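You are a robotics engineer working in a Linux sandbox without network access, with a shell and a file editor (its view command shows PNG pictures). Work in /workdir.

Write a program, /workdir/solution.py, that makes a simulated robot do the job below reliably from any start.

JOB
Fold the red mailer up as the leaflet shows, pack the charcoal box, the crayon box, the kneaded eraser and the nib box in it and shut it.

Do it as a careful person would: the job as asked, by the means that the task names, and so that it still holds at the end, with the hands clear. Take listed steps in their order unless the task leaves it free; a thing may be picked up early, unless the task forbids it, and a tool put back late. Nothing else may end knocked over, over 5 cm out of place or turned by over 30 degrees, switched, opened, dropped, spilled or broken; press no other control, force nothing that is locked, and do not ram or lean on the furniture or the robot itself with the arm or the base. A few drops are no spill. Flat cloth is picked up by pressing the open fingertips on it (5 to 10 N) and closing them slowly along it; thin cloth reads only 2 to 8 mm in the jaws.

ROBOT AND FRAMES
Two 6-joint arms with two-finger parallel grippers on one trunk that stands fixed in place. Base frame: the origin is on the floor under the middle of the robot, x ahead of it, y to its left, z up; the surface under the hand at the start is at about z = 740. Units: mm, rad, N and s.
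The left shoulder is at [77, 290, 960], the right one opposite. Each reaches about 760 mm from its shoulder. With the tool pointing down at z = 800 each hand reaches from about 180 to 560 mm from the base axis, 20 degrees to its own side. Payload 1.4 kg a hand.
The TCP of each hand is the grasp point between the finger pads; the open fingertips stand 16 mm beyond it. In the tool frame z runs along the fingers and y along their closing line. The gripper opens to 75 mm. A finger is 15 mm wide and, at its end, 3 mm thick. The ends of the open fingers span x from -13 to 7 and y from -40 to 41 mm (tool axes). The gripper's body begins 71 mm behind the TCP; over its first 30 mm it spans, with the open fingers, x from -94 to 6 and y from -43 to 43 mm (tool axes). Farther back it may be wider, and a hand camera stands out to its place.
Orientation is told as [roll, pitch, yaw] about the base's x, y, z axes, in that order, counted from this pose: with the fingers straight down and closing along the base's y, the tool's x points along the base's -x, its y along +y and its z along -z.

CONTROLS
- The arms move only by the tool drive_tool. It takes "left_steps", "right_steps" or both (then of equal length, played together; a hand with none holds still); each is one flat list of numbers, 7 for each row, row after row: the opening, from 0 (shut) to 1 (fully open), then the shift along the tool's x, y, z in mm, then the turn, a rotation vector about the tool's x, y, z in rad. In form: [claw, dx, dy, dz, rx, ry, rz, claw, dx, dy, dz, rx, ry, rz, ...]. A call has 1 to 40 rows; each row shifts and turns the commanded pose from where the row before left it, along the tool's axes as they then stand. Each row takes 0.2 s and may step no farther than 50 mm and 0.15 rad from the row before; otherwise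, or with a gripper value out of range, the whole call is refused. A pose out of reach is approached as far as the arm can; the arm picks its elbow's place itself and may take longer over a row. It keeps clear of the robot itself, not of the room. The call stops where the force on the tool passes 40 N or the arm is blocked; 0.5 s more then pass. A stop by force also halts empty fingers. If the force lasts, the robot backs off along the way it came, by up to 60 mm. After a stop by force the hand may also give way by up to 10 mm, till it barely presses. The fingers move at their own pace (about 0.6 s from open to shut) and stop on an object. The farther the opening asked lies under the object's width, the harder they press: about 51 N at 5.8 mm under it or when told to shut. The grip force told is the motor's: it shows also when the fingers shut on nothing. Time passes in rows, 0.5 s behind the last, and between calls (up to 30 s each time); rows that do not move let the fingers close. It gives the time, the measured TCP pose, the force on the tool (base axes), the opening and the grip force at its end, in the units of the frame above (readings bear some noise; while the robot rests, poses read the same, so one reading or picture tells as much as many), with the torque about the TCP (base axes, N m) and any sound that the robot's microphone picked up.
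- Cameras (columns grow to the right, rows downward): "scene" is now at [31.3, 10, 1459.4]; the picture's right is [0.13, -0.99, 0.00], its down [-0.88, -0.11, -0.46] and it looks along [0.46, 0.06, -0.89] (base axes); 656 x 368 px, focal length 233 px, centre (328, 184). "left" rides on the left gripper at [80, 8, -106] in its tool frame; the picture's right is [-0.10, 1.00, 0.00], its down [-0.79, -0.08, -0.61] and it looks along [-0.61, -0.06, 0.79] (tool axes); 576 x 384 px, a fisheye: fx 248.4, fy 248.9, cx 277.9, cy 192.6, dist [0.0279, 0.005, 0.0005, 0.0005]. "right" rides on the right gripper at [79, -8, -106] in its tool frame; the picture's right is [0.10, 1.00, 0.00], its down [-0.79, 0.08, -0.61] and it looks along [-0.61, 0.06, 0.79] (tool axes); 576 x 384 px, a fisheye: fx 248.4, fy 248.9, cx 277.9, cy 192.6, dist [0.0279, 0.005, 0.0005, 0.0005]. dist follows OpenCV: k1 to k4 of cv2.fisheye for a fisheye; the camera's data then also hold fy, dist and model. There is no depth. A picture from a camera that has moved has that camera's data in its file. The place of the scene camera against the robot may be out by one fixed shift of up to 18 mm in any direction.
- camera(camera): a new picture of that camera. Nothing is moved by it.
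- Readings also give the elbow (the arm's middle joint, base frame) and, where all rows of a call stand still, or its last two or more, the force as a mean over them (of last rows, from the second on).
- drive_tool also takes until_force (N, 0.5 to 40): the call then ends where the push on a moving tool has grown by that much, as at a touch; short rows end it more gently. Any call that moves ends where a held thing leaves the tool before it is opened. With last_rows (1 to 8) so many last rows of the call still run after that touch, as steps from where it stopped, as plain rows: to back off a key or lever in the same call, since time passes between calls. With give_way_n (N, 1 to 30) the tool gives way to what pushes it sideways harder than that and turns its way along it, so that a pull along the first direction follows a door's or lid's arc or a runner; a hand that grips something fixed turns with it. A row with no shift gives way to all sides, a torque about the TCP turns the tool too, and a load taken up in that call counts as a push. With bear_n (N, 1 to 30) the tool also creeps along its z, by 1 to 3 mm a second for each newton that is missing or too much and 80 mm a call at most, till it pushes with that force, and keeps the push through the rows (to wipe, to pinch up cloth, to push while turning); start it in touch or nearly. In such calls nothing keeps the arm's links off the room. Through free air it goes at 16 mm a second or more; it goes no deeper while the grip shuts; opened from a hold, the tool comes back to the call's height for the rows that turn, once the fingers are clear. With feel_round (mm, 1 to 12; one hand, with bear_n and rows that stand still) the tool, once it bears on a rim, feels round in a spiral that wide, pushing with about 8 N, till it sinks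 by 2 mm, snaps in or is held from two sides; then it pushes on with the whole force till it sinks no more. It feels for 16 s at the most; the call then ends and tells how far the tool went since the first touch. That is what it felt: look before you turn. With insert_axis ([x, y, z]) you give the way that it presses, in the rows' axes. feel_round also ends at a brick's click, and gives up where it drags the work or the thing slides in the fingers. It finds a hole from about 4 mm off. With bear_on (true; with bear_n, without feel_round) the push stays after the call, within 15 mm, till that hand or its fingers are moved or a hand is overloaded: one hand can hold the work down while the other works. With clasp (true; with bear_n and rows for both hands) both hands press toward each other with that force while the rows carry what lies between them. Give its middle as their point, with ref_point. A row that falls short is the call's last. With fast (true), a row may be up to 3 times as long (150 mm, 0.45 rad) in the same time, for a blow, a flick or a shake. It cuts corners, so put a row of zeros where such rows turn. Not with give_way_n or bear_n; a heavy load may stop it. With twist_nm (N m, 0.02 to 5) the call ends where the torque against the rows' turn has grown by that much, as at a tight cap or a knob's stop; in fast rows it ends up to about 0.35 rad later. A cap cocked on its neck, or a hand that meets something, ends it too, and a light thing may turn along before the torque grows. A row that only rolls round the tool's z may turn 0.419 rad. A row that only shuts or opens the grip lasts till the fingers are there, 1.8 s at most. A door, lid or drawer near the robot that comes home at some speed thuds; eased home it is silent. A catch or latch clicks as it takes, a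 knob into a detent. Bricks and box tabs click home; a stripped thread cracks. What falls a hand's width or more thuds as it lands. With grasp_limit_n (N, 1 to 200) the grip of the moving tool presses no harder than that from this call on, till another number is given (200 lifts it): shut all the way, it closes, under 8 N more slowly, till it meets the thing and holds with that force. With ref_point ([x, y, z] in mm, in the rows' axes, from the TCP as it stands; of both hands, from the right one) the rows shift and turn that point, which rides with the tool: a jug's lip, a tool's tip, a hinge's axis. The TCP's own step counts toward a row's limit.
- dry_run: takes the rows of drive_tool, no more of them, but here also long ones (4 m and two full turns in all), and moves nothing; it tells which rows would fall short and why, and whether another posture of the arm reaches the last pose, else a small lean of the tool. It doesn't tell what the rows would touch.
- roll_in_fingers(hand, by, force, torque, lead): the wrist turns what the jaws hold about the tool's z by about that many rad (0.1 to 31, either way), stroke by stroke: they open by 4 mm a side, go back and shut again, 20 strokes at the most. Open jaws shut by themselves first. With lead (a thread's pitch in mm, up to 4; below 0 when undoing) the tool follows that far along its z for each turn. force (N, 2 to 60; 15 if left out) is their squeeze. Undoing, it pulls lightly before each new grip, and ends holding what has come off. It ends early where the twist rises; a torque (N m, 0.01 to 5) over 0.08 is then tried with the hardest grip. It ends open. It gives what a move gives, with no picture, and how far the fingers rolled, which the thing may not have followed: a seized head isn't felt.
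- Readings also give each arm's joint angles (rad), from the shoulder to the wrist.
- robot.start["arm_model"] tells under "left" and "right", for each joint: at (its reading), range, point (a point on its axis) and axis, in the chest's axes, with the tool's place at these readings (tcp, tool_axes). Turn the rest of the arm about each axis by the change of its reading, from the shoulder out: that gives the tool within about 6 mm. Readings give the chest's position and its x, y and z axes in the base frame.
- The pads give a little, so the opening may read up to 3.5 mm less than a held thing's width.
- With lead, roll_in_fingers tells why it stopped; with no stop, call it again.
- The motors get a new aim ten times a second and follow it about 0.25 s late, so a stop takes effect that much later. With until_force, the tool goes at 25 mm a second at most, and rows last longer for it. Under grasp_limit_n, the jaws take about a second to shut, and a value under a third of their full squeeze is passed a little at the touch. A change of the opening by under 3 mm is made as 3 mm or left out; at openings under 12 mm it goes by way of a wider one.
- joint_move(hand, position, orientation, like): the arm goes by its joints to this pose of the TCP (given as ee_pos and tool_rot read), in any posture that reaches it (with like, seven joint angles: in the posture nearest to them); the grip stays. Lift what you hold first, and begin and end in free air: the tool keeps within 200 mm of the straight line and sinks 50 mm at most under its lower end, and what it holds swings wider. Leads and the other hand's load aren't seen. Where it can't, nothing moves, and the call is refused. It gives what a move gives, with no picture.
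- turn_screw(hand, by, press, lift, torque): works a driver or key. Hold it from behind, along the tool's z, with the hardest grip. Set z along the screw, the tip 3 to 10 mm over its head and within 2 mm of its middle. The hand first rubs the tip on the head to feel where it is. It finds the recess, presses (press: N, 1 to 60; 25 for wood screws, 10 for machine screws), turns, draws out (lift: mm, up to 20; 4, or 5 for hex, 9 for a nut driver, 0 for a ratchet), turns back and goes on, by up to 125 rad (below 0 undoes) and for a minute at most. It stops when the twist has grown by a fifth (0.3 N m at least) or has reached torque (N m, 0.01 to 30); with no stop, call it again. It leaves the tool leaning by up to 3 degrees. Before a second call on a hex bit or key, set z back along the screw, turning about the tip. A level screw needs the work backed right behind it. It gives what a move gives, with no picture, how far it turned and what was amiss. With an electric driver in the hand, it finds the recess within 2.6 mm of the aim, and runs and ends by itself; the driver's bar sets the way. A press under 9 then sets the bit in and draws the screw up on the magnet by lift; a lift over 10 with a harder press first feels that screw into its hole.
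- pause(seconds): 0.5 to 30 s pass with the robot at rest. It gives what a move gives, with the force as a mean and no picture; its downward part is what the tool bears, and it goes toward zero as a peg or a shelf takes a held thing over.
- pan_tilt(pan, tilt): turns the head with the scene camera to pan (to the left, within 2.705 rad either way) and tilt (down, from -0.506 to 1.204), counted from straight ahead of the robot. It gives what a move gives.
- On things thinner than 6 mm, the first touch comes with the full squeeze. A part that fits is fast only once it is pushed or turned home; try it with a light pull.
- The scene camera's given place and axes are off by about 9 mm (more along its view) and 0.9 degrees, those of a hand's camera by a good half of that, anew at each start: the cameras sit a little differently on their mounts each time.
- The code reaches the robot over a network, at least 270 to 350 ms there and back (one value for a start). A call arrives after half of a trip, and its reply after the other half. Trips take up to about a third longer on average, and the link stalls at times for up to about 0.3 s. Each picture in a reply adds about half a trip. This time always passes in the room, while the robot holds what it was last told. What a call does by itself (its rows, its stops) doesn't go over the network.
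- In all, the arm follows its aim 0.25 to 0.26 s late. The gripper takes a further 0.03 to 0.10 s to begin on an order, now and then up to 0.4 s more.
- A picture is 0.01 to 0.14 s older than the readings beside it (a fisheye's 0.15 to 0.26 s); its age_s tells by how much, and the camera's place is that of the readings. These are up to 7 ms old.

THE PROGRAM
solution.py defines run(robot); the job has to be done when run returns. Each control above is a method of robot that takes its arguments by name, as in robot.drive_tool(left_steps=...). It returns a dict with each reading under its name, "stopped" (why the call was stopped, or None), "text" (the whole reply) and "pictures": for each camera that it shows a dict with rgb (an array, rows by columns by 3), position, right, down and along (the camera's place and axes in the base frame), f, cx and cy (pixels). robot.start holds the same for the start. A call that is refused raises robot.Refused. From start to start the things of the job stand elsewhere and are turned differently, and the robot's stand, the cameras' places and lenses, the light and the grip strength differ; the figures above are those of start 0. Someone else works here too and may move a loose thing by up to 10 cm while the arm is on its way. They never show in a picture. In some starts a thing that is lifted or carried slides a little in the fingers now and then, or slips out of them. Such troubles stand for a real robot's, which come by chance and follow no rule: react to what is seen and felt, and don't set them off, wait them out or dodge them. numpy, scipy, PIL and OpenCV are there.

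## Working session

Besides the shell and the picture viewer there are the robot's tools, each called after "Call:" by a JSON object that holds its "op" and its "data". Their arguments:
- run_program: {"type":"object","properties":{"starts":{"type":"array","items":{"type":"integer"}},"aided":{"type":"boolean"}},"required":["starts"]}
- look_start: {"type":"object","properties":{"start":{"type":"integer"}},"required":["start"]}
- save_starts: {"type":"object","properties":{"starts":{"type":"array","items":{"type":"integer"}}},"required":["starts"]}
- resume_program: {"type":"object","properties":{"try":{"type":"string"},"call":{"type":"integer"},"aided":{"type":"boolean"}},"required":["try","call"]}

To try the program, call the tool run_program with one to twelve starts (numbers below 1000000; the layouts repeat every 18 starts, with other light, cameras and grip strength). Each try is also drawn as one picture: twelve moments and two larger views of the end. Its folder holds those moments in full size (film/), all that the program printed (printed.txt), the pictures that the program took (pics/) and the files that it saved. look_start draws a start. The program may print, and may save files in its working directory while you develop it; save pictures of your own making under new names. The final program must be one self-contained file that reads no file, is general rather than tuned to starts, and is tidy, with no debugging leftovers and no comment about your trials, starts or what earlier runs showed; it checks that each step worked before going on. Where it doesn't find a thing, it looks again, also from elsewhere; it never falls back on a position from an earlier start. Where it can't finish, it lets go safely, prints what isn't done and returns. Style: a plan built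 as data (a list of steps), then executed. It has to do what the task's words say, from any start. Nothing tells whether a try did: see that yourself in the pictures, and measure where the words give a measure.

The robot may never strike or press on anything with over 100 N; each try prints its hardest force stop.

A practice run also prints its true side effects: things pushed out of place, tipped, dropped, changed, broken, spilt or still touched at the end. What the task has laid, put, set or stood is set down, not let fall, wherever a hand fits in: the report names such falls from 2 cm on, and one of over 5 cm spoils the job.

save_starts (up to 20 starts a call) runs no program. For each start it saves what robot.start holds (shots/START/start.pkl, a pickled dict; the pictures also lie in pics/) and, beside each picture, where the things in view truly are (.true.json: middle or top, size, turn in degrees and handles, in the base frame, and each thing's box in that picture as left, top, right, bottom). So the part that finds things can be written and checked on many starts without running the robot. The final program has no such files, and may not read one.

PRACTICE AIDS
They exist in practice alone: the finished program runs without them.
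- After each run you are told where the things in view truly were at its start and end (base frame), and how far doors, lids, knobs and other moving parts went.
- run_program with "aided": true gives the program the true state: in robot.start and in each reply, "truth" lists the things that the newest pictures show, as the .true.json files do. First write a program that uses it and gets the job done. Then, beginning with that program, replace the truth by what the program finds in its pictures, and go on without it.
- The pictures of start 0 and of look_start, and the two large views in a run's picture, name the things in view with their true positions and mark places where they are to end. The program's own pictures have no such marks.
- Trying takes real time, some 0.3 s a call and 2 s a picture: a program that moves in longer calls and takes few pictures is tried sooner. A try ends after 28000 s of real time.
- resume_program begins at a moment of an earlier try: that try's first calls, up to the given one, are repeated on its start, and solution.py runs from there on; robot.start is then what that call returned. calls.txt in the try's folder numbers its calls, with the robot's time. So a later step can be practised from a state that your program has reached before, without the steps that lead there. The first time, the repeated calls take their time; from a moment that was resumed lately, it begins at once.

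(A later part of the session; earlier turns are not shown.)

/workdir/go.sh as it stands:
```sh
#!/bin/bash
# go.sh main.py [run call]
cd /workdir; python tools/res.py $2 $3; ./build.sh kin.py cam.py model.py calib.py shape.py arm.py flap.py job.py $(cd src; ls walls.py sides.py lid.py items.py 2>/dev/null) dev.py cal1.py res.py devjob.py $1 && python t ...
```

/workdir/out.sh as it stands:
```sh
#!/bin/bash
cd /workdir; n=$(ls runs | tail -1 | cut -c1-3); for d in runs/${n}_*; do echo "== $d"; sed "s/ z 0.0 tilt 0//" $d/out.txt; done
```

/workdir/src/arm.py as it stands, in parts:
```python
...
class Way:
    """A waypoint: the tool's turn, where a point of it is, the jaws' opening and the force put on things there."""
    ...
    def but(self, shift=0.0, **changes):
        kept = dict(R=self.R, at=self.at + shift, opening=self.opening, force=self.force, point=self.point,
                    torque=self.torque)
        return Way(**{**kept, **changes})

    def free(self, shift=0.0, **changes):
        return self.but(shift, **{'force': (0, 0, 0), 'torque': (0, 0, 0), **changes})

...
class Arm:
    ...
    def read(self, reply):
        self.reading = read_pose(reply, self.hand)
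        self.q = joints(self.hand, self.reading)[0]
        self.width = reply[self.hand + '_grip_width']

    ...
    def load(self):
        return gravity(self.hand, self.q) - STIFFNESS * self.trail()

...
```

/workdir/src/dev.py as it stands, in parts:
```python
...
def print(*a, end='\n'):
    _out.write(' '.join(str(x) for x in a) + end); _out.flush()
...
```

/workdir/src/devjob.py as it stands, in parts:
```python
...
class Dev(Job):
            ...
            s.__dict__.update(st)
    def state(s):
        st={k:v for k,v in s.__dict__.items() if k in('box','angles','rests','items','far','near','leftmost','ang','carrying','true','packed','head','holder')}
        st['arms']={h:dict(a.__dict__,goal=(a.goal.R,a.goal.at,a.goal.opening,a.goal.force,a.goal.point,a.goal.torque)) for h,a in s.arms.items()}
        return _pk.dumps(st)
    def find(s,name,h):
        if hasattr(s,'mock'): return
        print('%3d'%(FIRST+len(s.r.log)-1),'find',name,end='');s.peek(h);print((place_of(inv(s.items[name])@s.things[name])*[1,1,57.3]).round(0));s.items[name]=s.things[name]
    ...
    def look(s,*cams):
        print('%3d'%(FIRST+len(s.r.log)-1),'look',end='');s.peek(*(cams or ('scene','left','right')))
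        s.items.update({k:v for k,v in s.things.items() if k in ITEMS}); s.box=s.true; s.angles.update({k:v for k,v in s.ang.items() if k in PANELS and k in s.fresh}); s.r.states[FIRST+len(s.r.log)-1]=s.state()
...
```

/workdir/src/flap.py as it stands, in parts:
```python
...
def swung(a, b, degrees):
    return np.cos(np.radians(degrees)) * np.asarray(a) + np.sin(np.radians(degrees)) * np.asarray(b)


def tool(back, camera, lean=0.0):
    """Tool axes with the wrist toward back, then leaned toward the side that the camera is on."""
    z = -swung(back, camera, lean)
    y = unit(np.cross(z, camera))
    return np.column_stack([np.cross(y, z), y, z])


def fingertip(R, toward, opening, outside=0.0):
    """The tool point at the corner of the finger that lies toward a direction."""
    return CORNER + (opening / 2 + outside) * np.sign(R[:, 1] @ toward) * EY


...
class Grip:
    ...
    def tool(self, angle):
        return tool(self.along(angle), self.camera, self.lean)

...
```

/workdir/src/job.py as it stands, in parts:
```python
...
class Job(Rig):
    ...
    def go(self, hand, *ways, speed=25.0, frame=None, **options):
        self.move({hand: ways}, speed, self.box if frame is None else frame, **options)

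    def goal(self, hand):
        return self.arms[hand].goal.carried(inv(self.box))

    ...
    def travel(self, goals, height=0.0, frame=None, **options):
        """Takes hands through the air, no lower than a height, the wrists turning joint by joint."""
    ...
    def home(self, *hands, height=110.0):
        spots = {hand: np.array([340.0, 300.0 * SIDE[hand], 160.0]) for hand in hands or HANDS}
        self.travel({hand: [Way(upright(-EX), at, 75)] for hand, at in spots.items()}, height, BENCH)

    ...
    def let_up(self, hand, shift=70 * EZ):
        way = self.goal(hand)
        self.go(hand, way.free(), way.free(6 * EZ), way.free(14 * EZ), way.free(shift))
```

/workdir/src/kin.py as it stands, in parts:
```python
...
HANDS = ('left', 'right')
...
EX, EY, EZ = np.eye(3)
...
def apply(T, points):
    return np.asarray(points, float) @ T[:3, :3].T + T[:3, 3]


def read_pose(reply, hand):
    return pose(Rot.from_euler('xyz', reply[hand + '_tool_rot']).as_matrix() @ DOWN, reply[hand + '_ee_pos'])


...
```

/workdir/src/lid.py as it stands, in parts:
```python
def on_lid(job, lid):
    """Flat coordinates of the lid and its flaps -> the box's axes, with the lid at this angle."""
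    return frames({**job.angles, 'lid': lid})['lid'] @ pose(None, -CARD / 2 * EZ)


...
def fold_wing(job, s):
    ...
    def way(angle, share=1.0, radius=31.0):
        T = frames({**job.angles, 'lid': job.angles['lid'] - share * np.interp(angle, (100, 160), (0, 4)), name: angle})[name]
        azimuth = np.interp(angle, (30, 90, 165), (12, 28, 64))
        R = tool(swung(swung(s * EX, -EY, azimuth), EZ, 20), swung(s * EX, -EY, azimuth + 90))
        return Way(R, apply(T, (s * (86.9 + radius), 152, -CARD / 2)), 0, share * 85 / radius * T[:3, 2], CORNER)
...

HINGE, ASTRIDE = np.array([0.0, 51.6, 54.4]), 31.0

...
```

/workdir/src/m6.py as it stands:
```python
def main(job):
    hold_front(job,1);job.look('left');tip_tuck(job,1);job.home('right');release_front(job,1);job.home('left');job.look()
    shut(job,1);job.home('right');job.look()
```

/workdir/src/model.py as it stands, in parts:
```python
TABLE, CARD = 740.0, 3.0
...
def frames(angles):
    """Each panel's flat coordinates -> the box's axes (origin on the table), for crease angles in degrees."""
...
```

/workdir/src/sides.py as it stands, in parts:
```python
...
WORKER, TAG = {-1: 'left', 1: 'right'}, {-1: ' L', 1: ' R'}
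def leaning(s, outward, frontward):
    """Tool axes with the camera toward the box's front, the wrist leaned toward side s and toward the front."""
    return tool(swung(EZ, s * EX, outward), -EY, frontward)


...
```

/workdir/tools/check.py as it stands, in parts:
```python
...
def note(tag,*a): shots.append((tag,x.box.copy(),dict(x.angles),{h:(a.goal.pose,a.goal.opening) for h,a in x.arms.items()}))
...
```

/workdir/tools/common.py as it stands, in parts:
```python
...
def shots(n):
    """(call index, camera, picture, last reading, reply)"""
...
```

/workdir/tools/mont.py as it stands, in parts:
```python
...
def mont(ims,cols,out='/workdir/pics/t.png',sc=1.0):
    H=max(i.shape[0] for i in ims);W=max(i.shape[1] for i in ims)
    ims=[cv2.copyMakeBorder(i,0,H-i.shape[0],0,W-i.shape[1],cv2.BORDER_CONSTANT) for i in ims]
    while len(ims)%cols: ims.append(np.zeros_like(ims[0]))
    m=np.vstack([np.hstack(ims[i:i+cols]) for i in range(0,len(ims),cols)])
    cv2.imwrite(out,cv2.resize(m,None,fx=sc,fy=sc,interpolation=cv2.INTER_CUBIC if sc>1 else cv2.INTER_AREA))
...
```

Call:
{"op": "resume_program", "data": {"try": "058_start1", "call": 196, "aided": true}}

```text
start 1: the program ran to its end; ended at 857 s after 197 calls; force stops 0; side effects: none; picture: runs/070_start1/film.png
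truly, at the start (base frame, mm): red mailer middle [377.0, 3.0, 741.0], turned -87.0 degrees; charcoal box middle [542.0, 316.0, 748.0], turned -117.0 degrees; red mailer inside top [381.0, 3.0, 743.0], turned -87.0 degrees; crayon box middle [357.0, -305.0, 748.0], turned -44.0 degrees; kneaded eraser middle [378.0, 283.0, 748.0], turned 107.0 degrees; nib box middle [585.0, -254.0, 748.0], turned 97.0 degrees; red mailer right front ear middle [306.0, -118.0, 741.0], turned to -0.0 degrees (shut 90.0, open 0.0); red mailer left front ear middle [295.0, 117.0, 741.0], turned to -0.0 degrees (shut 90.0, open 0.0); red mailer left wall top middle [370.0, 158.0, 741.0], turned to -0.0 degrees (shut 90.0, open 0.0); red mailer left inner wall middle [368.0, 187.0, 741.0], turned to 0.0 degrees (shut 90.0, open 0.0); red mailer left outer wall middle [371.0, 128.0, 741.0], turned to -0.0 degrees (shut 90.0, open 0.0); red mailer right outer wall middle [383.0, -122.0, 741.0], turned to -0.0 degrees (shut 90.0, open 0.0); red mailer right wall top middle [384.0, -152.0, 741.0], turned to -0.0 degrees (shut 90.0, open 0.0); red mailer right inner wall middle [386.0, -180.0, 741.0], turned to 0.0 degrees (shut 90.0, open 0.0); red mailer front wall middle [299.0, -1.0, 741.0], turned to 0.0 degrees (shut 90.0, open 0.0); red mailer left back ear middle [448.0, 124.0, 741.0], turned to 0.0 degrees (shut 90.0, open 0.0)
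truly, at the end (base frame, mm): red mailer middle [399.0, -3.0, 741.0], turned -90.0 degrees; charcoal box middle [407.0, 14.0, 751.0], turned 180.0 degrees; red mailer inside top [403.0, -3.0, 743.0], turned -90.0 degrees; crayon box middle [366.0, -270.0, 748.0], turned -4.0 degrees; kneaded eraser middle [406.0, 59.0, 751.0], turned 179.0 degrees; red mailer left lid wing middle [398.0, 84.0, 811.0], turned to 91.7 degrees (shut 90.0, open 0.0); red mailer left wall top middle [399.0, 93.0, 795.0], turned to 82.9 degrees (shut 90.0, open 0.0); red mailer right lid wing middle [397.0, -90.0, 811.0], turned to 88.2 degrees (shut 90.0, open 0.0); red mailer right wall top middle [398.0, -98.0, 794.0], turned to 93.9 degrees (shut 90.0, open 0.0); red mailer left outer wall middle [399.0, 96.0, 768.0], turned to 89.5 degrees (shut 90.0, open 0.0); red mailer right outer wall middle [398.0, -101.0, 768.0], turned to 89.5 degrees (shut 90.0, open 0.0); red mailer tuck flap middle [352.0, -2.0, 843.0], turned to 72.2 degrees (shut 90.0, open 0.0); red mailer lid middle [410.0, -3.0, 825.0], turned to 50.5 degrees (shut 90.0, open 0.0); red mailer front wall middle [348.0, -2.0, 768.0], turned to 90.9 degrees (shut 90.0, open 0.0); straight arm middle [489.0, -621.0, 747.0], turned -84.0 degrees; bent leg middle [359.0, -683.0, 751.0], turned -95.0 degrees
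truly, parts that move: red mailer right front ear turns from 90 (shut) to 0 (open) degrees: -0 at the start, -0 to 90 on the way, 89.5 at the end; red mailer left front ear turns from 90 (shut) to 0 (open) degrees: -0 at the start, -0 to 89.4 on the way, 89.4 at the end; red mailer left wall top turns from 90 (shut) to 0 (open) degrees: -0 at the start, -0 to 82.9 on the way, 82.9 at the end; red mailer left inner wall turns from 90 (shut) to 0 (open) degrees: 0 at the start, 0 to 96.2 on the way, 96.2 at the end; red mailer left outer wall turns from 90 (shut) to 0 (open) degrees: -0 at the start, -0 to 89.5 on the way, 89.5 at the end; red mailer right outer wall turns from 90 (shut) to 0 (open) degrees: -0 at the start, -0 to 90.5 on the way, 89.5 at the end; red mailer right wall top turns from 90 (shut) to 0 (open) degrees: -0 at the start, -0 to 94 on the way, 93.9 at the end; red mailer right inner wall turns from 90 (shut) to 0 (open) degrees: 0 at the start, 0 to 99.1 on the way, 85.4 at the end
```

```bash
cd /workdir && ./out.sh | cut -c1-200
```

```text
== runs/070_start1
197 pressed r [ 97.9 -15.9  55.1] goal [ 92. -16.  54.] F [ -0.4   0.4 -24.4] w 0.0  | box [-1.  1. -0.] {'inner R': 85.2, 'top R': 94.0}
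205 look  | box [-1.  0. -0.] {}
212 look  | box [-2. -2.  1.] z 1.0 tilt 0 {}
216 pinch r [ 54.3  45.1 173.4] goal [ 50.   44.2 175.9] F [-0.7  0.8 -1.3] w 2.2  | box [ 0.  0. -0.] z 1.0 tilt 0 {'tuck': 19.3}
218 tipped r [ 51.8 125.7 104.3] goal [ 50.  120.9  97.7] F [ 1.5 -1.  -3.5] w 1.9  | box [ 0.  1. -0.] {'tuck': 140.0, 'lid': -59.9, 'back': 86.4}
221 back r [ 52.5  46.2 161.6] goal [ 50.   43.2 160.8] F [ 2.3 -5.   2. ] w 1.9  | box [ 0.  1. -0.] z 1.0 tilt 1 {'tuck': 79.8, 'lid': -11.6, 'back': 91.2}
224 look  | box [ 0.  1. -0.] z 1.0 tilt 0 {'lid': -24.5}
228 pinch r [115.8  65.2 103.7] goal [115.4  66.  104. ] F [-0.5  0.1 -0.8] w 2.2  | box [ 0.  0. -0.] {'wing R': 11.7}
230 tipped r [ 82.   45.9 113.4] goal [ 81.8  45.3 113.1] F [ 0.4 -1.4  1.8] w 2.2  | box [ 0.  0. -0.] {'wing R': 99.6}
232 look  | box [ 0.  0. -0.] z 1.0 tilt 0 {'wing R': 54.1}
235 wing r [ 60.6  70.8 100.9] goal [56.9 68.3 99.7] F [-3.  5. -3.] w 0.0  | box [ 0.  0. -0.] {'lid': -40.2, 'wing R': 151.1}
239 look  | box [ 0.  0. -0.] z 1.0 tilt 0 {'lid': -31.5}
247 look  | box [ 0.  0. -0.] {'wing R': 88.1}
254 look  | box [-1. -2.  1.] z 1.0 tilt 0 {}
258 pinch l [-114.5   72.8  101.1] goal [-115.4   74.   101.5] F [-0.7 -1.  -0.6] w 2.2  | box [-1.  0. -0.] z 1.0 tilt 0 {'wing L': 12.2}
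260 tipped l [-83.8  53.5 112.8] goal [-81.8  54.7 113.3] F [-0.4 -0.7  0.4] w 2.2  | box [-1. -1. -0.] z 1.0 tilt 0 {'wing L': 99.6}
262 look  | box [-1. -1. -0.] z 1.0 tilt 0 {'wing L': 54.1}
265 wing l [-58.2  72.4  96.9] goal [-56.9  73.2  97.7] F [ 1.6  3.1 -2.3] w 0.0  | box [ 0.  1. -0.] {'lid': -39.6, 'wing L': 157.1}
269 look  | box [ 0.  1. -0.] z 1.0 tilt 0 {'lid': -31.4}
277 look  | box [ 0. -1. -0.] {'wing L': 91.8}
281 find kneaded eraser  | box [ 0.  0. -0.] {}
[0. 0. 0.]
287 over l [-57.9 -30.3  79.1] goal [-57.8 -26.3  81.7] F [-0.3  0.1 -0.2] w 31.1  | box [ 0.  0. -0.] {}
291 down l [-50.3   1.6  33.6] goal [-53.    4.   35.3] F [-0.3  0.  -0. ] w 35.9  | box [ 0.  0. -0.] {}
294 look  | box [ 0.  0. -0.] {}
kneaded eraser [-60.   5. -90.]
298 find nib box  | box [ 0.  0. -0.] {}
[ 0.  0. -0.]
304 over r [ 61.7 -27.7  80.6] goal [ 60.7 -26.3  81.9] F [-0.  -0.5  1. ] w 25.5  | box [ 0.  0. -0.] {}
308 down r [56.6  3.1 34.7] goal [55.6  4.  35.3] F [-0.1 -0.8  1.5] w 30.3  | box [-1.  1. -0.] {}
311 look  | box [-1.  1. -0.] {}
nib box [65.  6. 90.]
315 find charcoal box  | box [ 0.  0. -0.] {}
[ 0.  0. -0.]
321 over l [-17.6 -29.2  76.5] goal [-16.4 -26.3  79.4] F [-0.4 -0.3  0.3] w 31.4  | box [ 0.  0. -0.] {}
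325 down l [-15.2   3.1  31.8] goal [-15.    4.   33.5] F [-0.3 -0.7  1.3] w 36.3  | box [ 0.  0. -0.] {}
328 look  | box [ 0.  0. -0.] {}
charcoal box [-16.   6. -90.]
332 find crayon box  | box [ 0.  0. -0.] {}
[0. 0. 0.]
TEXT ['stopped in row 9 (right hand): the held thing left the tool; the commanded pose is now the measured onetime_s: 780.7']
339 over r [ 24.3 -27.2  78.2] goal [ 24.1 -26.3  79.9] F [ 0.2 -0.5  0.5] w 0.0  | box [ 0.  0. -0.] {}
343 down r [25.   4.9 32.8] goal [22.1  4.  33.9] F [-0.3 -0.9  1.2] w 5.9  | box [-1.  1. -0.] {}
346 look  | box [-1.  1. -0.] {}
crayon box [268. -43.  86.]
351 touch r [  8.6  96.7 150.3] goal [ 10.   96.5 147.2] F [-0.4  0.4 -1. ] w 0.0  | box [ 0.  0. -0.] {}
354 lid0 r [ 10.2  31.2 153.4] goal [ 10.   40.7 155.2] F [-0.3 -0.5 -7.1] w 0.0  | box [-0. -1. -0.] {'tuck': 100.6, 'lid': 4.7, 'back': 91.4}
357 lid25 r [ 11.  -14.2 132.3] goal [ 10.   -0.8 140.9] F [ 0.   2.1 -6. ] w 0.0  | box [-0. -1. -0.] {'lid': 33.7}
360 lid52 r [ 24.5 -37.2  93.8] goal [ 10.  -34.3 107.3] F [-0.2  0.7 -0.8] w 0.0  | box [-0.  1.  1.] {'tuck': 81.1, 'lid': 5.5}
363 look  | box [-0.  1.  1.] {'tuck': 73.7, 'lid': -0.2}
368 meet r [ 13.7   6.7 101.7] goal [ 15.    1.  100.8] F [-0.1 -0.8 -4.2] w 50.3  | box [ 0.  0. -0.] {'tuck': 91.9, 'lid': 43.3}
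371 tuck100 r [13.9 -4.7 94.4] goal [15.  -0.6 99. ] F [ 0.3  0.4 -2.1] w 40.0  | box [ 1. -2. -1.] {'tuck': 103.2, 'lid': 53.1}
374 tuck123 r [ 12.2 -16.2  86.6] goal [15.  -2.8 96.3] F [ 0.5  1.3 -2.5] w 30.0  | box [ 1. -2. -1.] {'tuck': 116.1, 'lid': 62.9}
377 in r [ 11.9 -19.2  75.6] goal [ 15.  -13.5  76.4] F [-0.1  2.2 -4.2] w 29.6  | box [ 0.  4. -0.] {'tuck': 110.8, 'lid': 75.3}
380 free r [ 12.5 -10.   69.3] goal [ 15.  -15.5  69.5] F [ 0.2 -0.9 -3.3] w 63.6  | box [ -0. -11.  -1.] {'tuck': 80.7}
383 down r [ 12.9 -11.6  61.6] goal [ 15.  -17.2  54.1] F [ 0.1  0.3 -6.2] w 63.6  | box [ -0. -11.  -1.] {'tuck': 67.3, 'lid': 82.7}
386 down r [ 13.2 -11.1  60.5] goal [ 15.  -17.2  54.1] F [ -0.1   0.1 -15.4] w 64.0  | box [ -0. -11.  -1.] {'tuck': 58.1, 'lid': 85.2}
390 look  | box [  1. -11.  -1.] {'tuck': 72.2, 'lid': 50.5}
```

```bash
cd /workdir && python tools/mont.py last 4 0.6 -15:-3 right; python - <<'E'
import sys;sys.path.insert(0,'/workdir/tools')
from common import *
S=shots('last');R=[s for s in S if s[1]=='right'][-15:-5:2];L=[s for s in S if s[1]=='left'][-8:-3]
ims=[s[2]['rgb'][::-1,::-1,::-1][20:330,120:460] for s in R]+[cv2.resize(s[2]['rgb'][::-1,::-1,::-1][90:245,390:560],None,fx=2,fy=2) for s in L]
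mont(ims,5,sc=0.85)
E
```

```text
12
```

View /workdir/pics/t.png

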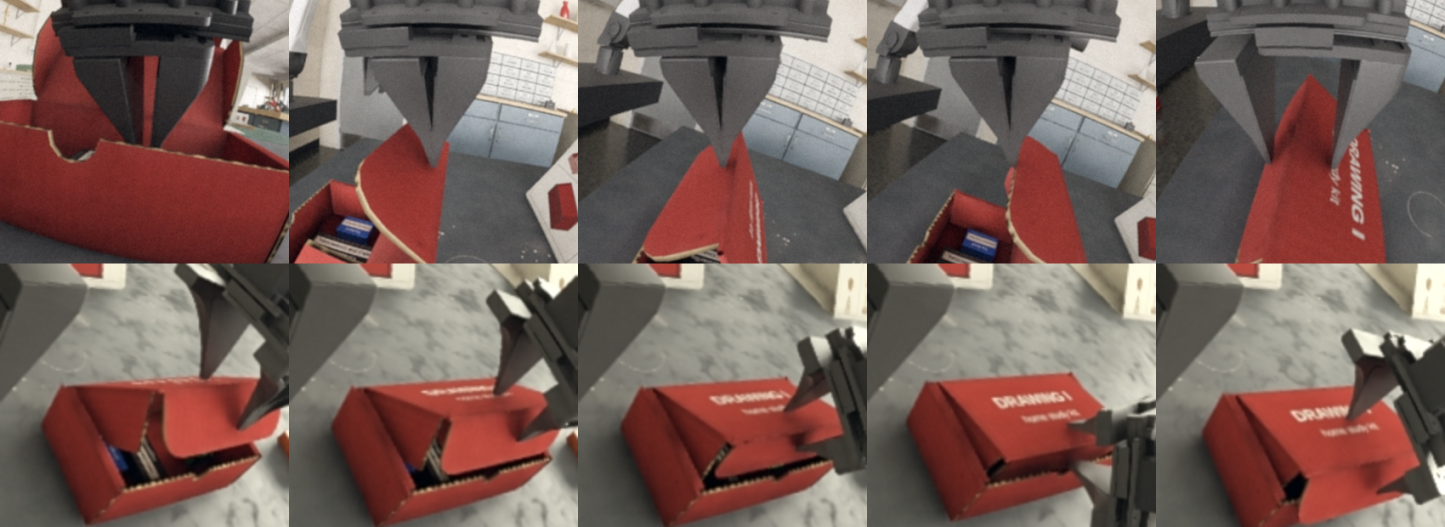

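```bash
cd /workdir && python - <<'E'
s=open('src/lid.py').read()
s=s.replace("job.angles['lid'] - share * np.interp(angle, (100, 160), (0, 4))","job.angles['lid'] - share * np.interp(angle, (90, 160), (0, 12))")
i=s.index('HINGE, ASTRIDE')
s=s[:i]+'''HINGE = np.array([0.0, 51.6, 54.4])


def push_on_lid(job, lid, at, slant=0.0):
    """The force, slanted from straight down toward the front, that holds the lid at an angle."""
    bent, push = lid - job.angles['lid'], swung(-EZ, -EY, slant)
    return np.interp(bent, (0, 3, 30, 60), (0, 40, 170, 210)) / np.cross(at - HINGE, push)[0] * push


def lower_lid(job, s):
    """Draws the lid half over, bearing on the tuck flap's crease with the fork of the fingertips."""
    hand, rest, R = WORKER[s], job.angles['lid'], tool(EZ, s * EX, 40)

    def way(lid, share=1.0):
        T = frames({**job.angles, 'lid': lid, 'tuck': job.angles['tuck'] + share * min(18, 0.6 * (lid - rest))})['tuck']
        at = apply(T, (s * 10, 203.8 + 14, -CARD / 2))
        return Way(R, at, 20, share * push_on_lid(job, lid, at, np.interp(lid, (-32, 0, 40), (40, 16, -5))),
                   fingertip(R, -EY, 20, 1))
    job.travel({hand: [way(rest).but([s * 130, 0, 25]), way(rest).but(20 * EZ)]}, 150)
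    job.go(hand, way(rest).but(-EZ), speed=6)
    job.note('touch', hand, *HANDS)
    for angles in ((rest + 3, rest + 12, 0), (12, 25), (38, 52)):
        job.go(hand, *[way(angle) for angle in angles], speed=6)
        job.note('lid%d' % angles[-1], hand, *HANDS)
    job.go(hand, way(38, 0.5), way(20, 0), way(10, 0).but(8 * EZ), speed=8)
    job.angles['lid'] = 20


def shut(job, s):
    """With a fingertip on each side of the crease, squeezes the tuck flap in and leads it down behind the front wall."""
    hand, rest, tuck = WORKER[s], job.angles['lid'], job.angles['tuck']

    def astride(at, tilt, opening, lid):
        R = tool(swung(EZ, -EY, tilt), s * EX, 10)
        return Way(R, at, opening, push_on_lid(job, lid, at + opening / 2 * EY), fingertip(R, -EY, opening, 0.7))

    def way(lid, tuck, reach, spare):
        T = frames({**job.angles, 'lid': lid, 'tuck': tuck})
        a, b = [apply(T[name], (s * 15, 203.8 + y, -CARD / 2)) for name, y in (('tuck', reach), ('lid', -reach))]
        return astride(a, max(np.interp(lid, (25, 45), (10, -2)), lid + tuck / 2 - 90), np.linalg.norm(a - b) + spare, lid)
    job.travel({hand: [way(rest, tuck, 31, 9).but(15 * EZ)]})
    job.go(hand, way(rest, tuck, 31, 9), way(38, tuck + 3, 31, 4), way(46, tuck + 4, 31, 0), speed=6)
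    job.note('meet', hand, *HANDS)
    job.go(hand, *[way(*at, -2) for at in ((47, 92, 31), (49, 101, 30), (51, 110, 29), (54, 118, 28))], speed=14)
    job.note('squeezed', hand, *HANDS)
    job.go(hand, astride(np.array([s * 15, -38, 74]), 25, 29.5, 62), astride(np.array([s * 15, -42, 62]), 24, 29.5, 73), speed=5)
    job.note('in', hand, *HANDS)
    job.go(hand, astride(np.array([s * 15, -49, 59]), 10, 29.5, 83), astride(np.array([s * 15, -55, 56]), -3, 29.5, 90), speed=4)
    job.note('down', hand, *HANDS)
    for press in (10, 22):
        job.go(hand, job.goal(hand).but(force=-press * EZ))
        job.note('press', hand, *HANDS)
    job.let_up(hand, 40 * EZ)
'''
open('src/lid.py','w').write(s)
open('src/m6.py','w').write('''def main(job):
    lower_lid(job,1);job.look();shut(job,1);job.home('right');job.look();job.robot.pause(seconds=10);job.look()
''')
E
./go.sh m6.py 70 346 | grep -v LID
```

```text
1 lower_lid:861 ['right'] arms 99 upper upper stand 99 upper low 184 upper room 0.01 far -158
2 lower_lid:862 ['right'] arms 99 upper upper stand 99 upper low 177 f-2 room 0.02 far -160
3 lower_lid:865 ['right'] arms 99 upper upper stand 99 upper low 178 f-2 room 0.06 far -163
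ok 15 calls 43 s
```

Call:
{"op": "resume_program", "data": {"try": "070_start1", "call": 346, "aided": true}}

```text
start 1: the program ran to its end; ended at 867 s after 45 calls; force stops 0; side effects: none; picture: runs/071_start1/film.png
truly, at the start (base frame, mm): red mailer middle [377.0, 3.0, 741.0], turned -87.0 degrees; charcoal box middle [542.0, 316.0, 748.0], turned -117.0 degrees; red mailer inside top [381.0, 3.0, 743.0], turned -87.0 degrees; crayon box middle [357.0, -305.0, 748.0], turned -44.0 degrees; kneaded eraser middle [378.0, 283.0, 748.0], turned 107.0 degrees; nib box middle [585.0, -254.0, 748.0], turned 97.0 degrees; red mailer right front ear middle [306.0, -118.0, 741.0], turned to -0.0 degrees (shut 90.0, open 0.0); red mailer left front ear middle [295.0, 117.0, 741.0], turned to -0.0 degrees (shut 90.0, open 0.0); red mailer left wall top middle [370.0, 158.0, 741.0], turned to -0.0 degrees (shut 90.0, open 0.0); red mailer left inner wall middle [368.0, 187.0, 741.0], turned to 0.0 degrees (shut 90.0, open 0.0); red mailer left outer wall middle [371.0, 128.0, 741.0], turned to -0.0 degrees (shut 90.0, open 0.0); red mailer right outer wall middle [383.0, -122.0, 741.0], turned to -0.0 degrees (shut 90.0, open 0.0); red mailer right wall top middle [384.0, -152.0, 741.0], turned to -0.0 degrees (shut 90.0, open 0.0); red mailer right inner wall middle [386.0, -180.0, 741.0], turned to 0.0 degrees (shut 90.0, open 0.0); red mailer front wall middle [299.0, -1.0, 741.0], turned to 0.0 degrees (shut 90.0, open 0.0); red mailer left back ear middle [448.0, 124.0, 741.0], turned to 0.0 degrees (shut 90.0, open 0.0)
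truly, at the end (base frame, mm): red mailer middle [259.0, -24.0, 741.0], turned -85.0 degrees; charcoal box middle [248.0, -5.0, 751.0], turned -176.0 degrees; red mailer inside top [263.0, -24.0, 743.0], turned -85.0 degrees; crayon box middle [379.0, -143.0, 748.0], turned -2.0 degrees; kneaded eraser middle [261.0, 40.0, 751.0], turned -176.0 degrees; nib box middle [274.0, -96.0, 751.0], turned 3.0 degrees; red mailer right lid wing middle [303.0, -109.0, 846.0], turned to 87.9 degrees (shut 90.0, open 0.0); red mailer right wall top middle [267.0, -119.0, 794.0], turned to 93.7 degrees (shut 90.0, open 0.0); red mailer right back ear middle [296.0, -117.0, 767.0], turned to 89.4 degrees (shut 90.0, open 0.0); red mailer right outer wall middle [267.0, -123.0, 768.0], turned to 89.5 degrees (shut 90.0, open 0.0); red mailer right inner wall middle [266.0, -115.0, 768.0], turned to 85.5 degrees (shut 90.0, open 0.0); red mailer right front ear middle [238.0, -122.0, 767.0], turned to 89.4 degrees (shut 90.0, open 0.0); red mailer left lid wing middle [288.0, 65.0, 846.0], turned to 91.6 degrees (shut 90.0, open 0.0); red mailer left wall top middle [251.0, 71.0, 795.0], turned to 82.9 degrees (shut 90.0, open 0.0); red mailer left back ear middle [280.0, 73.0, 767.0], turned to 89.4 degrees (shut 90.0, open 0.0); red mailer tuck flap middle [296.0, -21.0, 902.0], turned to 74.1 degrees (shut 90.0, open 0.0)
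truly, parts that move: red mailer right front ear turns from 90 (shut) to 0 (open) degrees: -0 at the start, -0 to 90 on the way, 89.4 at the end; red mailer left front ear turns from 90 (shut) to 0 (open) degrees: -0 at the start, -0 to -0 on the way, -0 at the end; red mailer left wall top turns from 90 (shut) to 0 (open) degrees: -0 at the start, -0 to 82.9 on the way, 82.9 at the end; red mailer left inner wall turns from 90 (shut) to 0 (open) degrees: 0 at the start, 0 to 96.3 on the way, 96.3 at the end; red mailer left outer wall turns from 90 (shut) to 0 (open) degrees: -0 at the start, -0 to 89.5 on the way, 89.5 at the end; red mailer right outer wall turns from 90 (shut) to 0 (open) degrees: -0 at the start, -0 to 90.5 on the way, 89.5 at the end; red mailer right wall top turns from 90 (shut) to 0 (open) degrees: -0 at the start, -0 to 94 on the way, 93.7 at the end; red mailer right inner wall turns from 90 (shut) to 0 (open) degrees: 0 at the start, 0 to 99.1 on the way, 85.5 at the end
```

```bash
cd /workdir && ./out.sh | cut -c1-200
```

```text
== runs/071_start1
348 touch r [ -3.5  93.8 145.5] goal [ 10.   95.8 147.8] F [0.8 0.6 1.4] w 19.6  | box [ 0. -5. -1.] {}
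351 lid0 r [  1.1  36.6 142. ] goal [ 10.   39.7 153.2] F [ 0.9 -0.7 -0.7] w 19.6  | box [ -1. -61.  -2.] {'back': 91.0}
354 lid25 r [  4.9  -3.5 122.9] goal [ 10.   -0.9 138.6] F [0.9 0.1 1.3] w 19.6  | box [ -5. -94.  -4.] {'lid': -22.3}
357 lid52 r [  4.  -31.7  96.1] goal [ 10.  -33.4 105.3] F [ 1.3 -0.   2.6] w 19.6  | box [ -12. -128.   -9.] {'lid': -20.2}
360 look  | box [ -12. -129.  -10.] {'lid': -23.6}
365 meet r [  2.7 -39.3  95.5] goal [ 15.  -46.5 102.3] F [ 0.3 -1.  -5.2] w 47.7  | box [  0. -42.  -0.] {'tuck': 83.5, 'lid': 0.9}
368 squeezed r [  2.7 -37.1  82.4] goal [ 15.  -35.9  83.4] F [  0.    2.4 -10.2] w 42.5  | box [  1. -54.  -0.] {'tuck': 96.6, 'lid': 11.9}
371 in r [  2.5 -39.4  79.3] goal [ 15. -42.  62.] F [ -1.4   4.5 -16.8] w 42.5  | box [  1. -54.  -0.] z 1.0 tilt 1 {'lid': 18.2}
374 down r [ -0.3 -21.   89.2] goal [ 15. -55.  56.] F [ -2.5  -2.9 -20. ] w 42.5  | box [ -1. -54.  -1.] z 1.0 tilt 0 {'tuck': 100.6, 'lid': -8.1}
377 press r [-11.2  -2.2  77.3] goal [ 15. -55.  56.] F [ -1.8  -4.1 -19.9] w 42.2  | box [-12. -68.  -2.] z 1.0 tilt 0 {'tuck': 120.3, 'lid': -26.5}
380 press r [-8.6 -3.4 72.1] goal [ 15. -55.  56.] F [ -2.   -2.9 -25. ] w 42.2  | box [-12. -68.  -2.] z 1.0 tilt 0 {}
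384 look  | box [ 36. -14.  15.] {'tuck': 74.1}
388 look  | box [ 0.  0. -0.] {}
```

```bash
cd /workdir && python - <<'E'
s=open('src/lid.py').read()
i=s.index('HINGE =')
s=s[:i]+'''def hold_side(job, s):
    """Bears down on the top of a side wall."""
    R = leaning(s, 35, 12)
    way = Way(R, (s * 95.5, -15, 56), 0, -12 * EZ, fingertip(R, -EZ, 0, 2.5))
    job.travel({WORKER[s]: [way.free([s * 30, 0, 35]), way.free(12 * EZ)]}, 80)
    job.go(WORKER[s], way.free(-2 * EZ), way, speed=4)
    job.note('hold', WORKER[s])


def shut(job, s):
    """One fingertip pulls the lid over, the other squeezes the tuck flap in and leads it down behind the front wall."""
    hand, rest, tuck = WORKER[s], job.angles['lid'], job.angles['tuck']

    def moment(lid):
        return np.interp(lid - rest, (0, 3, 30, 60), (0, 40, 170, 220))

    def pull(lid, opening=74.0):
        R = tool(swung(EZ, -EY, np.interp(lid, (15, 45), (12, -2))), s * EX, np.interp(lid, (5, 45), (40, 10)))
        T = on_lid(job, lid)
        at = apply(T, (s * 15, 203.8, 0)) - 31 * swung(EZ, -EY, max(lid, 12))
        return Way(R, at, opening, moment(lid) / np.interp(lid, (5, 20), (99, 68)) * T[:3, 2], fingertip(R, EY, opening, 0.7))

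    def astride(lid, y, z, tilt, opening):
        R = tool(swung(EZ, -EY, tilt), s * EX, 10)
        return Way(R, (s * 15, y, z), opening, -moment(lid) / (51.6 - y - opening / 2) * EZ, fingertip(R, -EY, opening, 0.7))

    def squeeze(lid, tuck, reach):
        T = frames({**job.angles, 'lid': lid, 'tuck': tuck})
        a, b = [apply(T[name], (0, 203.8 + y, -CARD / 2)) for name, y in (('tuck', reach), ('lid', -reach))]
        return astride(lid, a[1], a[2], lid + tuck / 2 - 90, np.linalg.norm(a - b) - 2)
    start = pull(rest).but(11 * EY)
    job.travel({hand: [start.but([s * 140, 0, 70]), start.but([s * 140, 0, 0])]}, 150)
    job.go(hand, start, speed=15)
    job.note('touch', hand, *HANDS)
    for angles in ((rest, rest + 3, rest + 12, 0), (12, 25, 36, 46)):
        job.go(hand, *[pull(angle) for angle in angles], speed=6)
        job.note('lid%d' % angles[-1], hand, *HANDS)
    job.go(hand, *[pull(46, opening) for opening in (68, 62, 56, 50)],
           *[squeeze(*at) for at in ((47, 92, 31), (49, 101, 30), (51, 110, 29), (54, 118, 28))], speed=14)
    job.note('squeezed', hand, *HANDS)
    job.go(hand, astride(62, -38, 74, 25, 29.5), astride(73, -42, 62, 24, 29.5), speed=5)
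    job.note('in', hand, *HANDS)
    job.go(hand, astride(83, -49, 59, 10, 29.5), astride(90, -55, 56, -3, 29.5), speed=4)
    job.note('down', hand, *HANDS)
    for press in (10, 22):
        job.go(hand, job.goal(hand).but(force=-press * EZ))
        job.note('press', hand, *HANDS)
    job.let_up(hand, 40 * EZ)
'''
open('src/lid.py','w').write(s)
open('src/m6.py','w').write('''def main(job):
    hold_side(job,-1);shut(job,1);job.let_up('left',np.array([-30,0,35]));job.home();job.look();job.robot.pause(seconds=10);job.look()
''')
E
./go.sh m6.py 70 346; FAR=610 python tools/check.py | grep -v LID
```

```text
4 LID right row 6/10 0 f+2 wing R shut
5 LID right row 3/12 0 f-2 tuck shut
6 LID right row 0/12 4 f-3 tuck shut
ok 14 calls 42 s
ok 14 calls 42 s
```

```bash
cd /workdir && python - <<'E'
s=open('src/lid.py').read()
s=s.replace("[start.but([s * 140, 0, 70]), start.but([s * 140, 0, 0])]","[start.but([s * 140, -12, 58]), start.but([0, -12, 58])]")
open('src/lid.py','w').write(s)
E
./go.sh m6.py 70 346
```

```text
4 LID right row 3/4 0 body tuck shut
5 LID right row 3/12 0 f-2 tuck shut
6 LID right row 0/12 4 f-3 tuck shut
ok 14 calls 42 s
```

Call:
{"op": "resume_program", "data": {"try": "070_start1", "call": 346, "aided": true}}

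```text
start 1: the program ran to its end; ended at 866 s after 42 calls; force stops 0; side effects: none; picture: runs/072_start1/film.png
truly, at the start (base frame, mm): red mailer middle [377.0, 3.0, 741.0], turned -87.0 degrees; charcoal box middle [542.0, 316.0, 748.0], turned -117.0 degrees; red mailer inside top [381.0, 3.0, 743.0], turned -87.0 degrees; crayon box middle [357.0, -305.0, 748.0], turned -44.0 degrees; kneaded eraser middle [378.0, 283.0, 748.0], turned 107.0 degrees; nib box middle [585.0, -254.0, 748.0], turned 97.0 degrees; red mailer right front ear middle [306.0, -118.0, 741.0], turned to -0.0 degrees (shut 90.0, open 0.0); red mailer left front ear middle [295.0, 117.0, 741.0], turned to -0.0 degrees (shut 90.0, open 0.0); red mailer left wall top middle [370.0, 158.0, 741.0], turned to -0.0 degrees (shut 90.0, open 0.0); red mailer left inner wall middle [368.0, 187.0, 741.0], turned to 0.0 degrees (shut 90.0, open 0.0); red mailer left outer wall middle [371.0, 128.0, 741.0], turned to -0.0 degrees (shut 90.0, open 0.0); red mailer right outer wall middle [383.0, -122.0, 741.0], turned to -0.0 degrees (shut 90.0, open 0.0); red mailer right wall top middle [384.0, -152.0, 741.0], turned to -0.0 degrees (shut 90.0, open 0.0); red mailer right inner wall middle [386.0, -180.0, 741.0], turned to 0.0 degrees (shut 90.0, open 0.0); red mailer front wall middle [299.0, -1.0, 741.0], turned to 0.0 degrees (shut 90.0, open 0.0); red mailer left back ear middle [448.0, 124.0, 741.0], turned to 0.0 degrees (shut 90.0, open 0.0)
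truly, at the end (base frame, mm): red mailer middle [337.0, 1.0, 742.0], turned -94.0 degrees; charcoal box middle [343.0, 15.0, 751.0], turned 175.0 degrees; red mailer inside top [341.0, 0.0, 743.0], turned -94.0 degrees; crayon box middle [379.0, -143.0, 748.0], turned -2.0 degrees; kneaded eraser middle [346.0, 59.0, 751.0], turned 175.0 degrees; nib box middle [339.0, -69.0, 751.0], turned -5.0 degrees; red mailer left lid wing middle [375.0, 85.0, 845.0], turned to 91.7 degrees (shut 90.0, open 0.0); red mailer right lid wing middle [362.0, -89.0, 845.0], turned to 88.0 degrees (shut 90.0, open 0.0); red mailer left wall top middle [344.0, 96.0, 794.0], turned to 94.9 degrees (shut 90.0, open 0.0); red mailer right wall top middle [330.0, -94.0, 794.0], turned to 93.9 degrees (shut 90.0, open 0.0); red mailer left outer wall middle [345.0, 99.0, 768.0], turned to 89.5 degrees (shut 90.0, open 0.0); red mailer left front ear middle [315.0, 98.0, 767.0], turned to 89.4 degrees (shut 90.0, open 0.0); red mailer left inner wall middle [344.0, 92.0, 768.0], turned to 84.3 degrees (shut 90.0, open 0.0); red mailer right outer wall middle [330.0, -98.0, 768.0], turned to 89.5 degrees (shut 90.0, open 0.0); red mailer left back ear middle [373.0, 93.0, 766.0], turned to 89.4 degrees (shut 90.0, open 0.0); red mailer right inner wall middle [331.0, -90.0, 768.0], turned to 85.4 degrees (shut 90.0, open 0.0)
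truly, parts that move: red mailer right front ear turns from 90 (shut) to 0 (open) degrees: -0 at the start, -0 to 89.4 on the way, 89.4 at the end; red mailer left front ear turns from 90 (shut) to 0 (open) degrees: -0 at the start, -0 to 89.4 on the way, 89.4 at the end; red mailer left wall top turns from 90 (shut) to 0 (open) degrees: -0 at the start, -0 to 95 on the way, 94.9 at the end; red mailer left inner wall turns from 90 (shut) to 0 (open) degrees: 0 at the start, 0 to 96.2 on the way, 84.3 at the end; red mailer left outer wall turns from 90 (shut) to 0 (open) degrees: -0 at the start, -0 to 89.5 on the way, 89.5 at the end; red mailer right outer wall turns from 90 (shut) to 0 (open) degrees: -0 at the start, -0 to 89.5 on the way, 89.5 at the end; red mailer right wall top turns from 90 (shut) to 0 (open) degrees: -0 at the start, -0 to 93.9 on the way, 93.9 at the end; red mailer right inner wall turns from 90 (shut) to 0 (open) degrees: 0 at the start, 0 to 85.4 on the way, 85.4 at the end
```

```bash
cd /workdir && ./out.sh | cut -c1-200
```

```text
== runs/072_start1
348 hold l [-90.7 -13.6  54.5] goal [-95.5 -15.   56. ] F [ -1.5  -0.3 -10.6] w 0.0  | box [-1. -5. -1.] {'top L': 88.2, 'inner L': 91.0}
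351 touch r [  4.1 125.2 107.2] goal [ 15.  124.  107.3] F [ 0.9 -0.6  2.3] w 75.1  | box [-1. -5. -1.] {'tuck': 85.6, 'lid': -33.4}
354 lid0 r [  1.   56.9 121.4] goal [ 15.   61.7 123.3] F [ 1.9 -2.7  3.7] w 75.1  | box [-1. -5. -1.] {'tuck': 81.0, 'lid': -4.4, 'back': 91.1}
357 lid46 r [  4.2   2.4 101.9] goal [ 15.    5.2 103.9] F [ 0.7 -0.7 -9.6] w 75.1  | box [ -2. -10.  -3.] {'lid': 35.8, 'top L': 92.2, 'inner L': 87.0}
TEXT ['stopped in row 6 (right hand): the held thing left the tool; the commanded pose is now the measured onetime_s: 823.7', 'stopped in row 4 (right hand): the held thing left the tool; the commande
364 squeezed r [  1.7 -28.1  88.8] goal [ 15.  -32.9  86.4] F [ 1.4 -0.4 -2.8] w 28.9  | box [-11. -29.  -9.] {'tuck': 149.5, 'lid': 26.1, 'top L': 94.9, 'inner L': 84.3}
367 in r [  2.1 -29.1  76.9] goal [ 15. -42.  62.] F [ 0.7 -0.3 -6.4] w 28.9  | box [-11. -29.  -9.] {'lid': 33.0}
370 down r [  2.7 -25.5  80.3] goal [ 15. -55.  56.] F [  0.2  -2.5 -10.2] w 29.2  | box [-11. -29.  -9.] {'tuck': 158.4, 'lid': 25.9}
373 press r [  3.9 -16.5  69.2] goal [ 15. -55.  56.] F [  0.1  -2.7 -13.1] w 29.2  | box [-11. -29.  -9.] {'tuck': 162.2, 'lid': 22.9}
376 press r [  3.6 -15.   70.6] goal [ 15. -55.  56.] F [ -0.6  -1.3 -24.4] w 29.2  | box [-11. -29.  -9.] {}
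381 look  | box [ -4. -71.  -4.] z 1.0 tilt 0 {'tuck': 97.4}
385 look  | box [ 0.  0. -0.] z 1.0 tilt 0 {}
```

```bash
cd /workdir && python - <<'E'
s=open('src/lid.py').read()
s=s.replace("leaning(s, 35, 12)","leaning(s, 36, 28)").replace("(s * 95.5, -15, 56), 0, -12 * EZ","(s * 95.5, -30, 56), 0, -18 * EZ")
s=s.replace("- 31 * swung(EZ, -EY, max(lid, 12))","- np.interp(lid, (-10, 12), (22, 31)) * swung(EZ, -EY, max(lid, 12))").replace("-12, 58]","-12, 48]")
open('src/lid.py','w').write(s)
s=open('src/devjob.py').read()
s=s.replace("    def state(s):","""    def sync(s):
        if hasattr(s,'mock'): return
        for h in HANDS:
            r=s.r.joint_move(hand=h,position=s.r.start[h+'_ee_pos'],orientation=s.r.start[h+'_tool_rot'])
        for h,a in s.arms.items(): a.read(r);a.rest(75)
        r=s.r.pause(seconds=.5)
        for h,a in s.arms.items(): a.command=read_pose(s.r.start,h)
        s.home();s.look()
        for h in HANDS: s.note('sync',h)
    def state(s):""")
open('src/devjob.py','w').write(s)
s=open('src/m6.py').read()
open('src/m6.py','w').write(s.replace("    hold_side","    job.sync();hold_side"))
E
./go.sh m6.py 70 346
```

```text
2 hold_side:848 ['left'] arms 99 upper upper stand 15 cam low 77 f+2 room 0.52 far -304
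4 LID right row 3/4 0 body tuck shut
5 LID right row 6/12 0 f-2 tuck shut
6 LID right row 0/12 6 f-3 tuck shut
ok 14 calls 42 s
```

Call:
{"op": "resume_program", "data": {"try": "070_start1", "call": 346, "aided": true}}

```text
start 1: the program ran to its end; ended at 869 s after 47 calls; force stops 0; side effects: kit crayons was dropped, not set down; crayon box was let fall 8 cm into its place; picture: runs/073_start1/film.png
truly, at the start (base frame, mm): red mailer middle [377.0, 3.0, 741.0], turned -87.0 degrees; charcoal box middle [542.0, 316.0, 748.0], turned -117.0 degrees; red mailer inside top [381.0, 3.0, 743.0], turned -87.0 degrees; crayon box middle [357.0, -305.0, 748.0], turned -44.0 degrees; kneaded eraser middle [378.0, 283.0, 748.0], turned 107.0 degrees; nib box middle [585.0, -254.0, 748.0], turned 97.0 degrees; red mailer right front ear middle [306.0, -118.0, 741.0], turned to -0.0 degrees (shut 90.0, open 0.0); red mailer left front ear middle [295.0, 117.0, 741.0], turned to -0.0 degrees (shut 90.0, open 0.0); red mailer left wall top middle [370.0, 158.0, 741.0], turned to -0.0 degrees (shut 90.0, open 0.0); red mailer left inner wall middle [368.0, 187.0, 741.0], turned to 0.0 degrees (shut 90.0, open 0.0); red mailer left outer wall middle [371.0, 128.0, 741.0], turned to -0.0 degrees (shut 90.0, open 0.0); red mailer right outer wall middle [383.0, -122.0, 741.0], turned to -0.0 degrees (shut 90.0, open 0.0); red mailer right wall top middle [384.0, -152.0, 741.0], turned to -0.0 degrees (shut 90.0, open 0.0); red mailer right inner wall middle [386.0, -180.0, 741.0], turned to 0.0 degrees (shut 90.0, open 0.0); red mailer front wall middle [299.0, -1.0, 741.0], turned to 0.0 degrees (shut 90.0, open 0.0); red mailer left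 back ear middle [448.0, 124.0, 741.0], turned to 0.0 degrees (shut 90.0, open 0.0)
truly, at the end (base frame, mm): crayon box middle [379.0, -143.0, 748.0], turned -2.0 degrees; red mailer right wall top middle [383.0, -100.0, 794.0], turned to 93.9 degrees (shut 90.0, open 0.0); red mailer left wall top middle [404.0, 89.0, 794.0], turned to 94.9 degrees (shut 90.0, open 0.0); red mailer right outer wall middle [383.0, -103.0, 768.0], turned to 89.5 degrees (shut 90.0, open 0.0); red mailer left outer wall middle [404.0, 93.0, 768.0], turned to 89.5 degrees (shut 90.0, open 0.0); red mailer right inner wall middle [384.0, -96.0, 768.0], turned to 85.4 degrees (shut 90.0, open 0.0); red mailer right lid wing middle [385.0, -92.0, 773.0], turned to 88.8 degrees (shut 90.0, open 0.0); red mailer left inner wall middle [404.0, 86.0, 768.0], turned to 84.3 degrees (shut 90.0, open 0.0); red mailer left lid wing middle [404.0, 81.0, 773.0], turned to 91.7 degrees (shut 90.0, open 0.0); red mailer lid middle [394.0, -5.0, 792.0], turned to 91.4 degrees (shut 90.0, open 0.0); red mailer front wall middle [342.0, 0.0, 768.0], turned to 89.3 degrees (shut 90.0, open 0.0); red mailer tuck flap middle [345.0, 0.0, 767.0], turned to 88.1 degrees (shut 90.0, open 0.0); red mailer back wall middle [444.0, -11.0, 768.0], turned to 91.2 degrees (shut 90.0, open 0.0); straight arm middle [489.0, -621.0, 747.0], turned -84.0 degrees; bent leg middle [359.0, -683.0, 751.0], turned -95.0 degrees
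truly, parts that move: red mailer right front ear turns from 90 (shut) to 0 (open) degrees: -0 at the start, -0 to 89.4 on the way, 89.4 at the end; red mailer left front ear turns from 90 (shut) to 0 (open) degrees: -0 at the start, -0 to 89.4 on the way, 89.4 at the end; red mailer left wall top turns from 90 (shut) to 0 (open) degrees: -0 at the start, -0 to 94.9 on the way, 94.9 at the end; red mailer left inner wall turns from 90 (shut) to 0 (open) degrees: 0 at the start, 0 to 96.2 on the way, 84.3 at the end; red mailer left outer wall turns from 90 (shut) to 0 (open) degrees: -0 at the start, -0 to 89.5 on the way, 89.5 at the end; red mailer right outer wall turns from 90 (shut) to 0 (open) degrees: -0 at the start, -0 to 89.5 on the way, 89.5 at the end; red mailer right wall top turns from 90 (shut) to 0 (open) degrees: -0 at the start, -0 to 93.9 on the way, 93.9 at the end; red mailer right inner wall turns from 90 (shut) to 0 (open) degrees: 0 at the start, 0 to 85.4 on the way, 85.4 at the end
```

```bash
cd /workdir && ./out.sh | cut -c1-200
```

```text
== runs/073_start1
350 look  | box [ 0. -5. -1.] {}
353 sync l [-296.7  -69.8  158.9] goal [-297.   -69.3  160. ] F [-0.1  0.1  0.1] w 75.1  | box [ 0.  0. -0.] {}
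354 sync r [303.1 -65.9 159.8] goal [303. -66. 160.] F [-0.1 -0.  -0.5] w 75.1  | box [ 0.  0. -0.] {}
357 hold l [-93.7 -30.1  54.8] goal [-95.5 -30.   56. ] F [ -1.7  -1.2 -16. ] w 0.0  | box [ 0.  0. -0.] z 1.0 tilt 0 {'top L': 91.0, 'inner L': 88.2}
360 touch r [ 16.1 119.9 113.6] goal [ 15.  122.1 116.1] F [-0.1  0.2 -0.1] w 75.1  | box [ 0.  0. -0.] z 1.0 tilt 0 {'top L': 93.2, 'inner L': 86.0}
363 lid0 r [ 14.1  60.5 130.8] goal [ 15.   60.6 128.1] F [-0.2 -1.2 -0.9] w 75.1  | box [ 0.  0. -0.] z 1.0 tilt 0 {'lid': -3.5}
366 lid46 r [ 16.9   3.2 103.1] goal [ 15.    5.2 103.9] F [-0.  -2.3 -1.7] w 75.1  | box [ 0. -1. -1.] {'lid': 42.3}
369 squeezed r [ 15.7 -45.8  82. ] goal [ 15.  -32.9  86.4] F [ 0.1  1.5 -2.9] w 28.5  | box [  2. -11.  -6.] {'tuck': 130.4, 'lid': 54.7}
372 in r [ 16.4 -53.1  62.2] goal [ 15. -42.  62.] F [-0.2  2.1 -6.2] w 29.2  | box [  2. -11.  -6.] {'tuck': 126.9, 'lid': 72.5}
375 down r [ 15.8 -51.1  84.1] goal [ 15. -55.  56.] F [ -0.9  -0.2 -14.3] w 32.2  | box [  2. -11.  -6.] {'tuck': 115.5, 'lid': 65.7}
378 press r [ 15.5 -54.   78.8] goal [ 15. -55.  56.] F [ -0.7   0.1 -19.9] w 33.3  | box [  2. -11.  -6.] {'tuck': 109.1, 'lid': 72.0}
381 press r [ 14.6 -59.2  55.1] goal [ 15. -55.  56.] F [  0.1   0.2 -22.2] w 28.9  | box [ 2. -9. -5.] {'tuck': 93.9, 'lid': 91.5}
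386 look  | box [ 2. -9. -5.] z 1.0 tilt 0 {'tuck': 88.1, 'back': 91.2}
390 look  | box [0. 0. 0.] z 1.0 tilt 0 {}
```

```bash
cd /workdir && python - <<'E'
s=open('src/lid.py').read()
i=s.index("    job.go(hand, *[pull(46, opening)")
s=s[:i]+'''    job.go(hand, *[pull(46, opening) for opening in (68, 62, 56, 51)],
           *[squeeze(*at) for at in np.linspace((46, 86, 31), (54, 116, 29), 10)], speed=3)
    job.note('squeezed', hand, *HANDS)
    job.go(hand, astride(62, -38, 74, 24, 32), astride(73, -42, 62, 24, 32), speed=4)
    job.note('in', hand, *HANDS)
    job.go(hand, astride(74, -48, 60, 21, 38), astride(76, -55, 60, 15, 45), speed=2)
    job.note('free', hand, *HANDS)
    job.go(hand, astride(84, -61, 58, 6, 45), astride(90, -65, 57, -2, 45), speed=1.5)
    job.note('down', hand, *HANDS)
    for press in (10, 20):
        job.go(hand, job.goal(hand).but(force=-press * EZ))
        job.note('press', hand, *HANDS)
    job.let_up(hand, 40 * EZ)
'''
s=s.replace("np.linalg.norm(a - b) - 2)","4 * round(np.linalg.norm(a - b) / 4 - 0.4))")
open('src/lid.py','w').write(s)
import pickle
log,_=pickle.load(open('runs/073_start1/log.pkl','rb'))
print([(i,r['text'][r['text'].find('heard'):][:40]) for i,(n,k,r) in enumerate(log) if 'heard' in r.get('text','')])
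E
./go.sh m6.py 70 346 | grep -v LID
```

```text
[]
2 hold_side:848 ['left'] arms 99 upper upper stand 15 cam low 77 f+2 room 0.52 far -304
ok 15 calls 46 s
```

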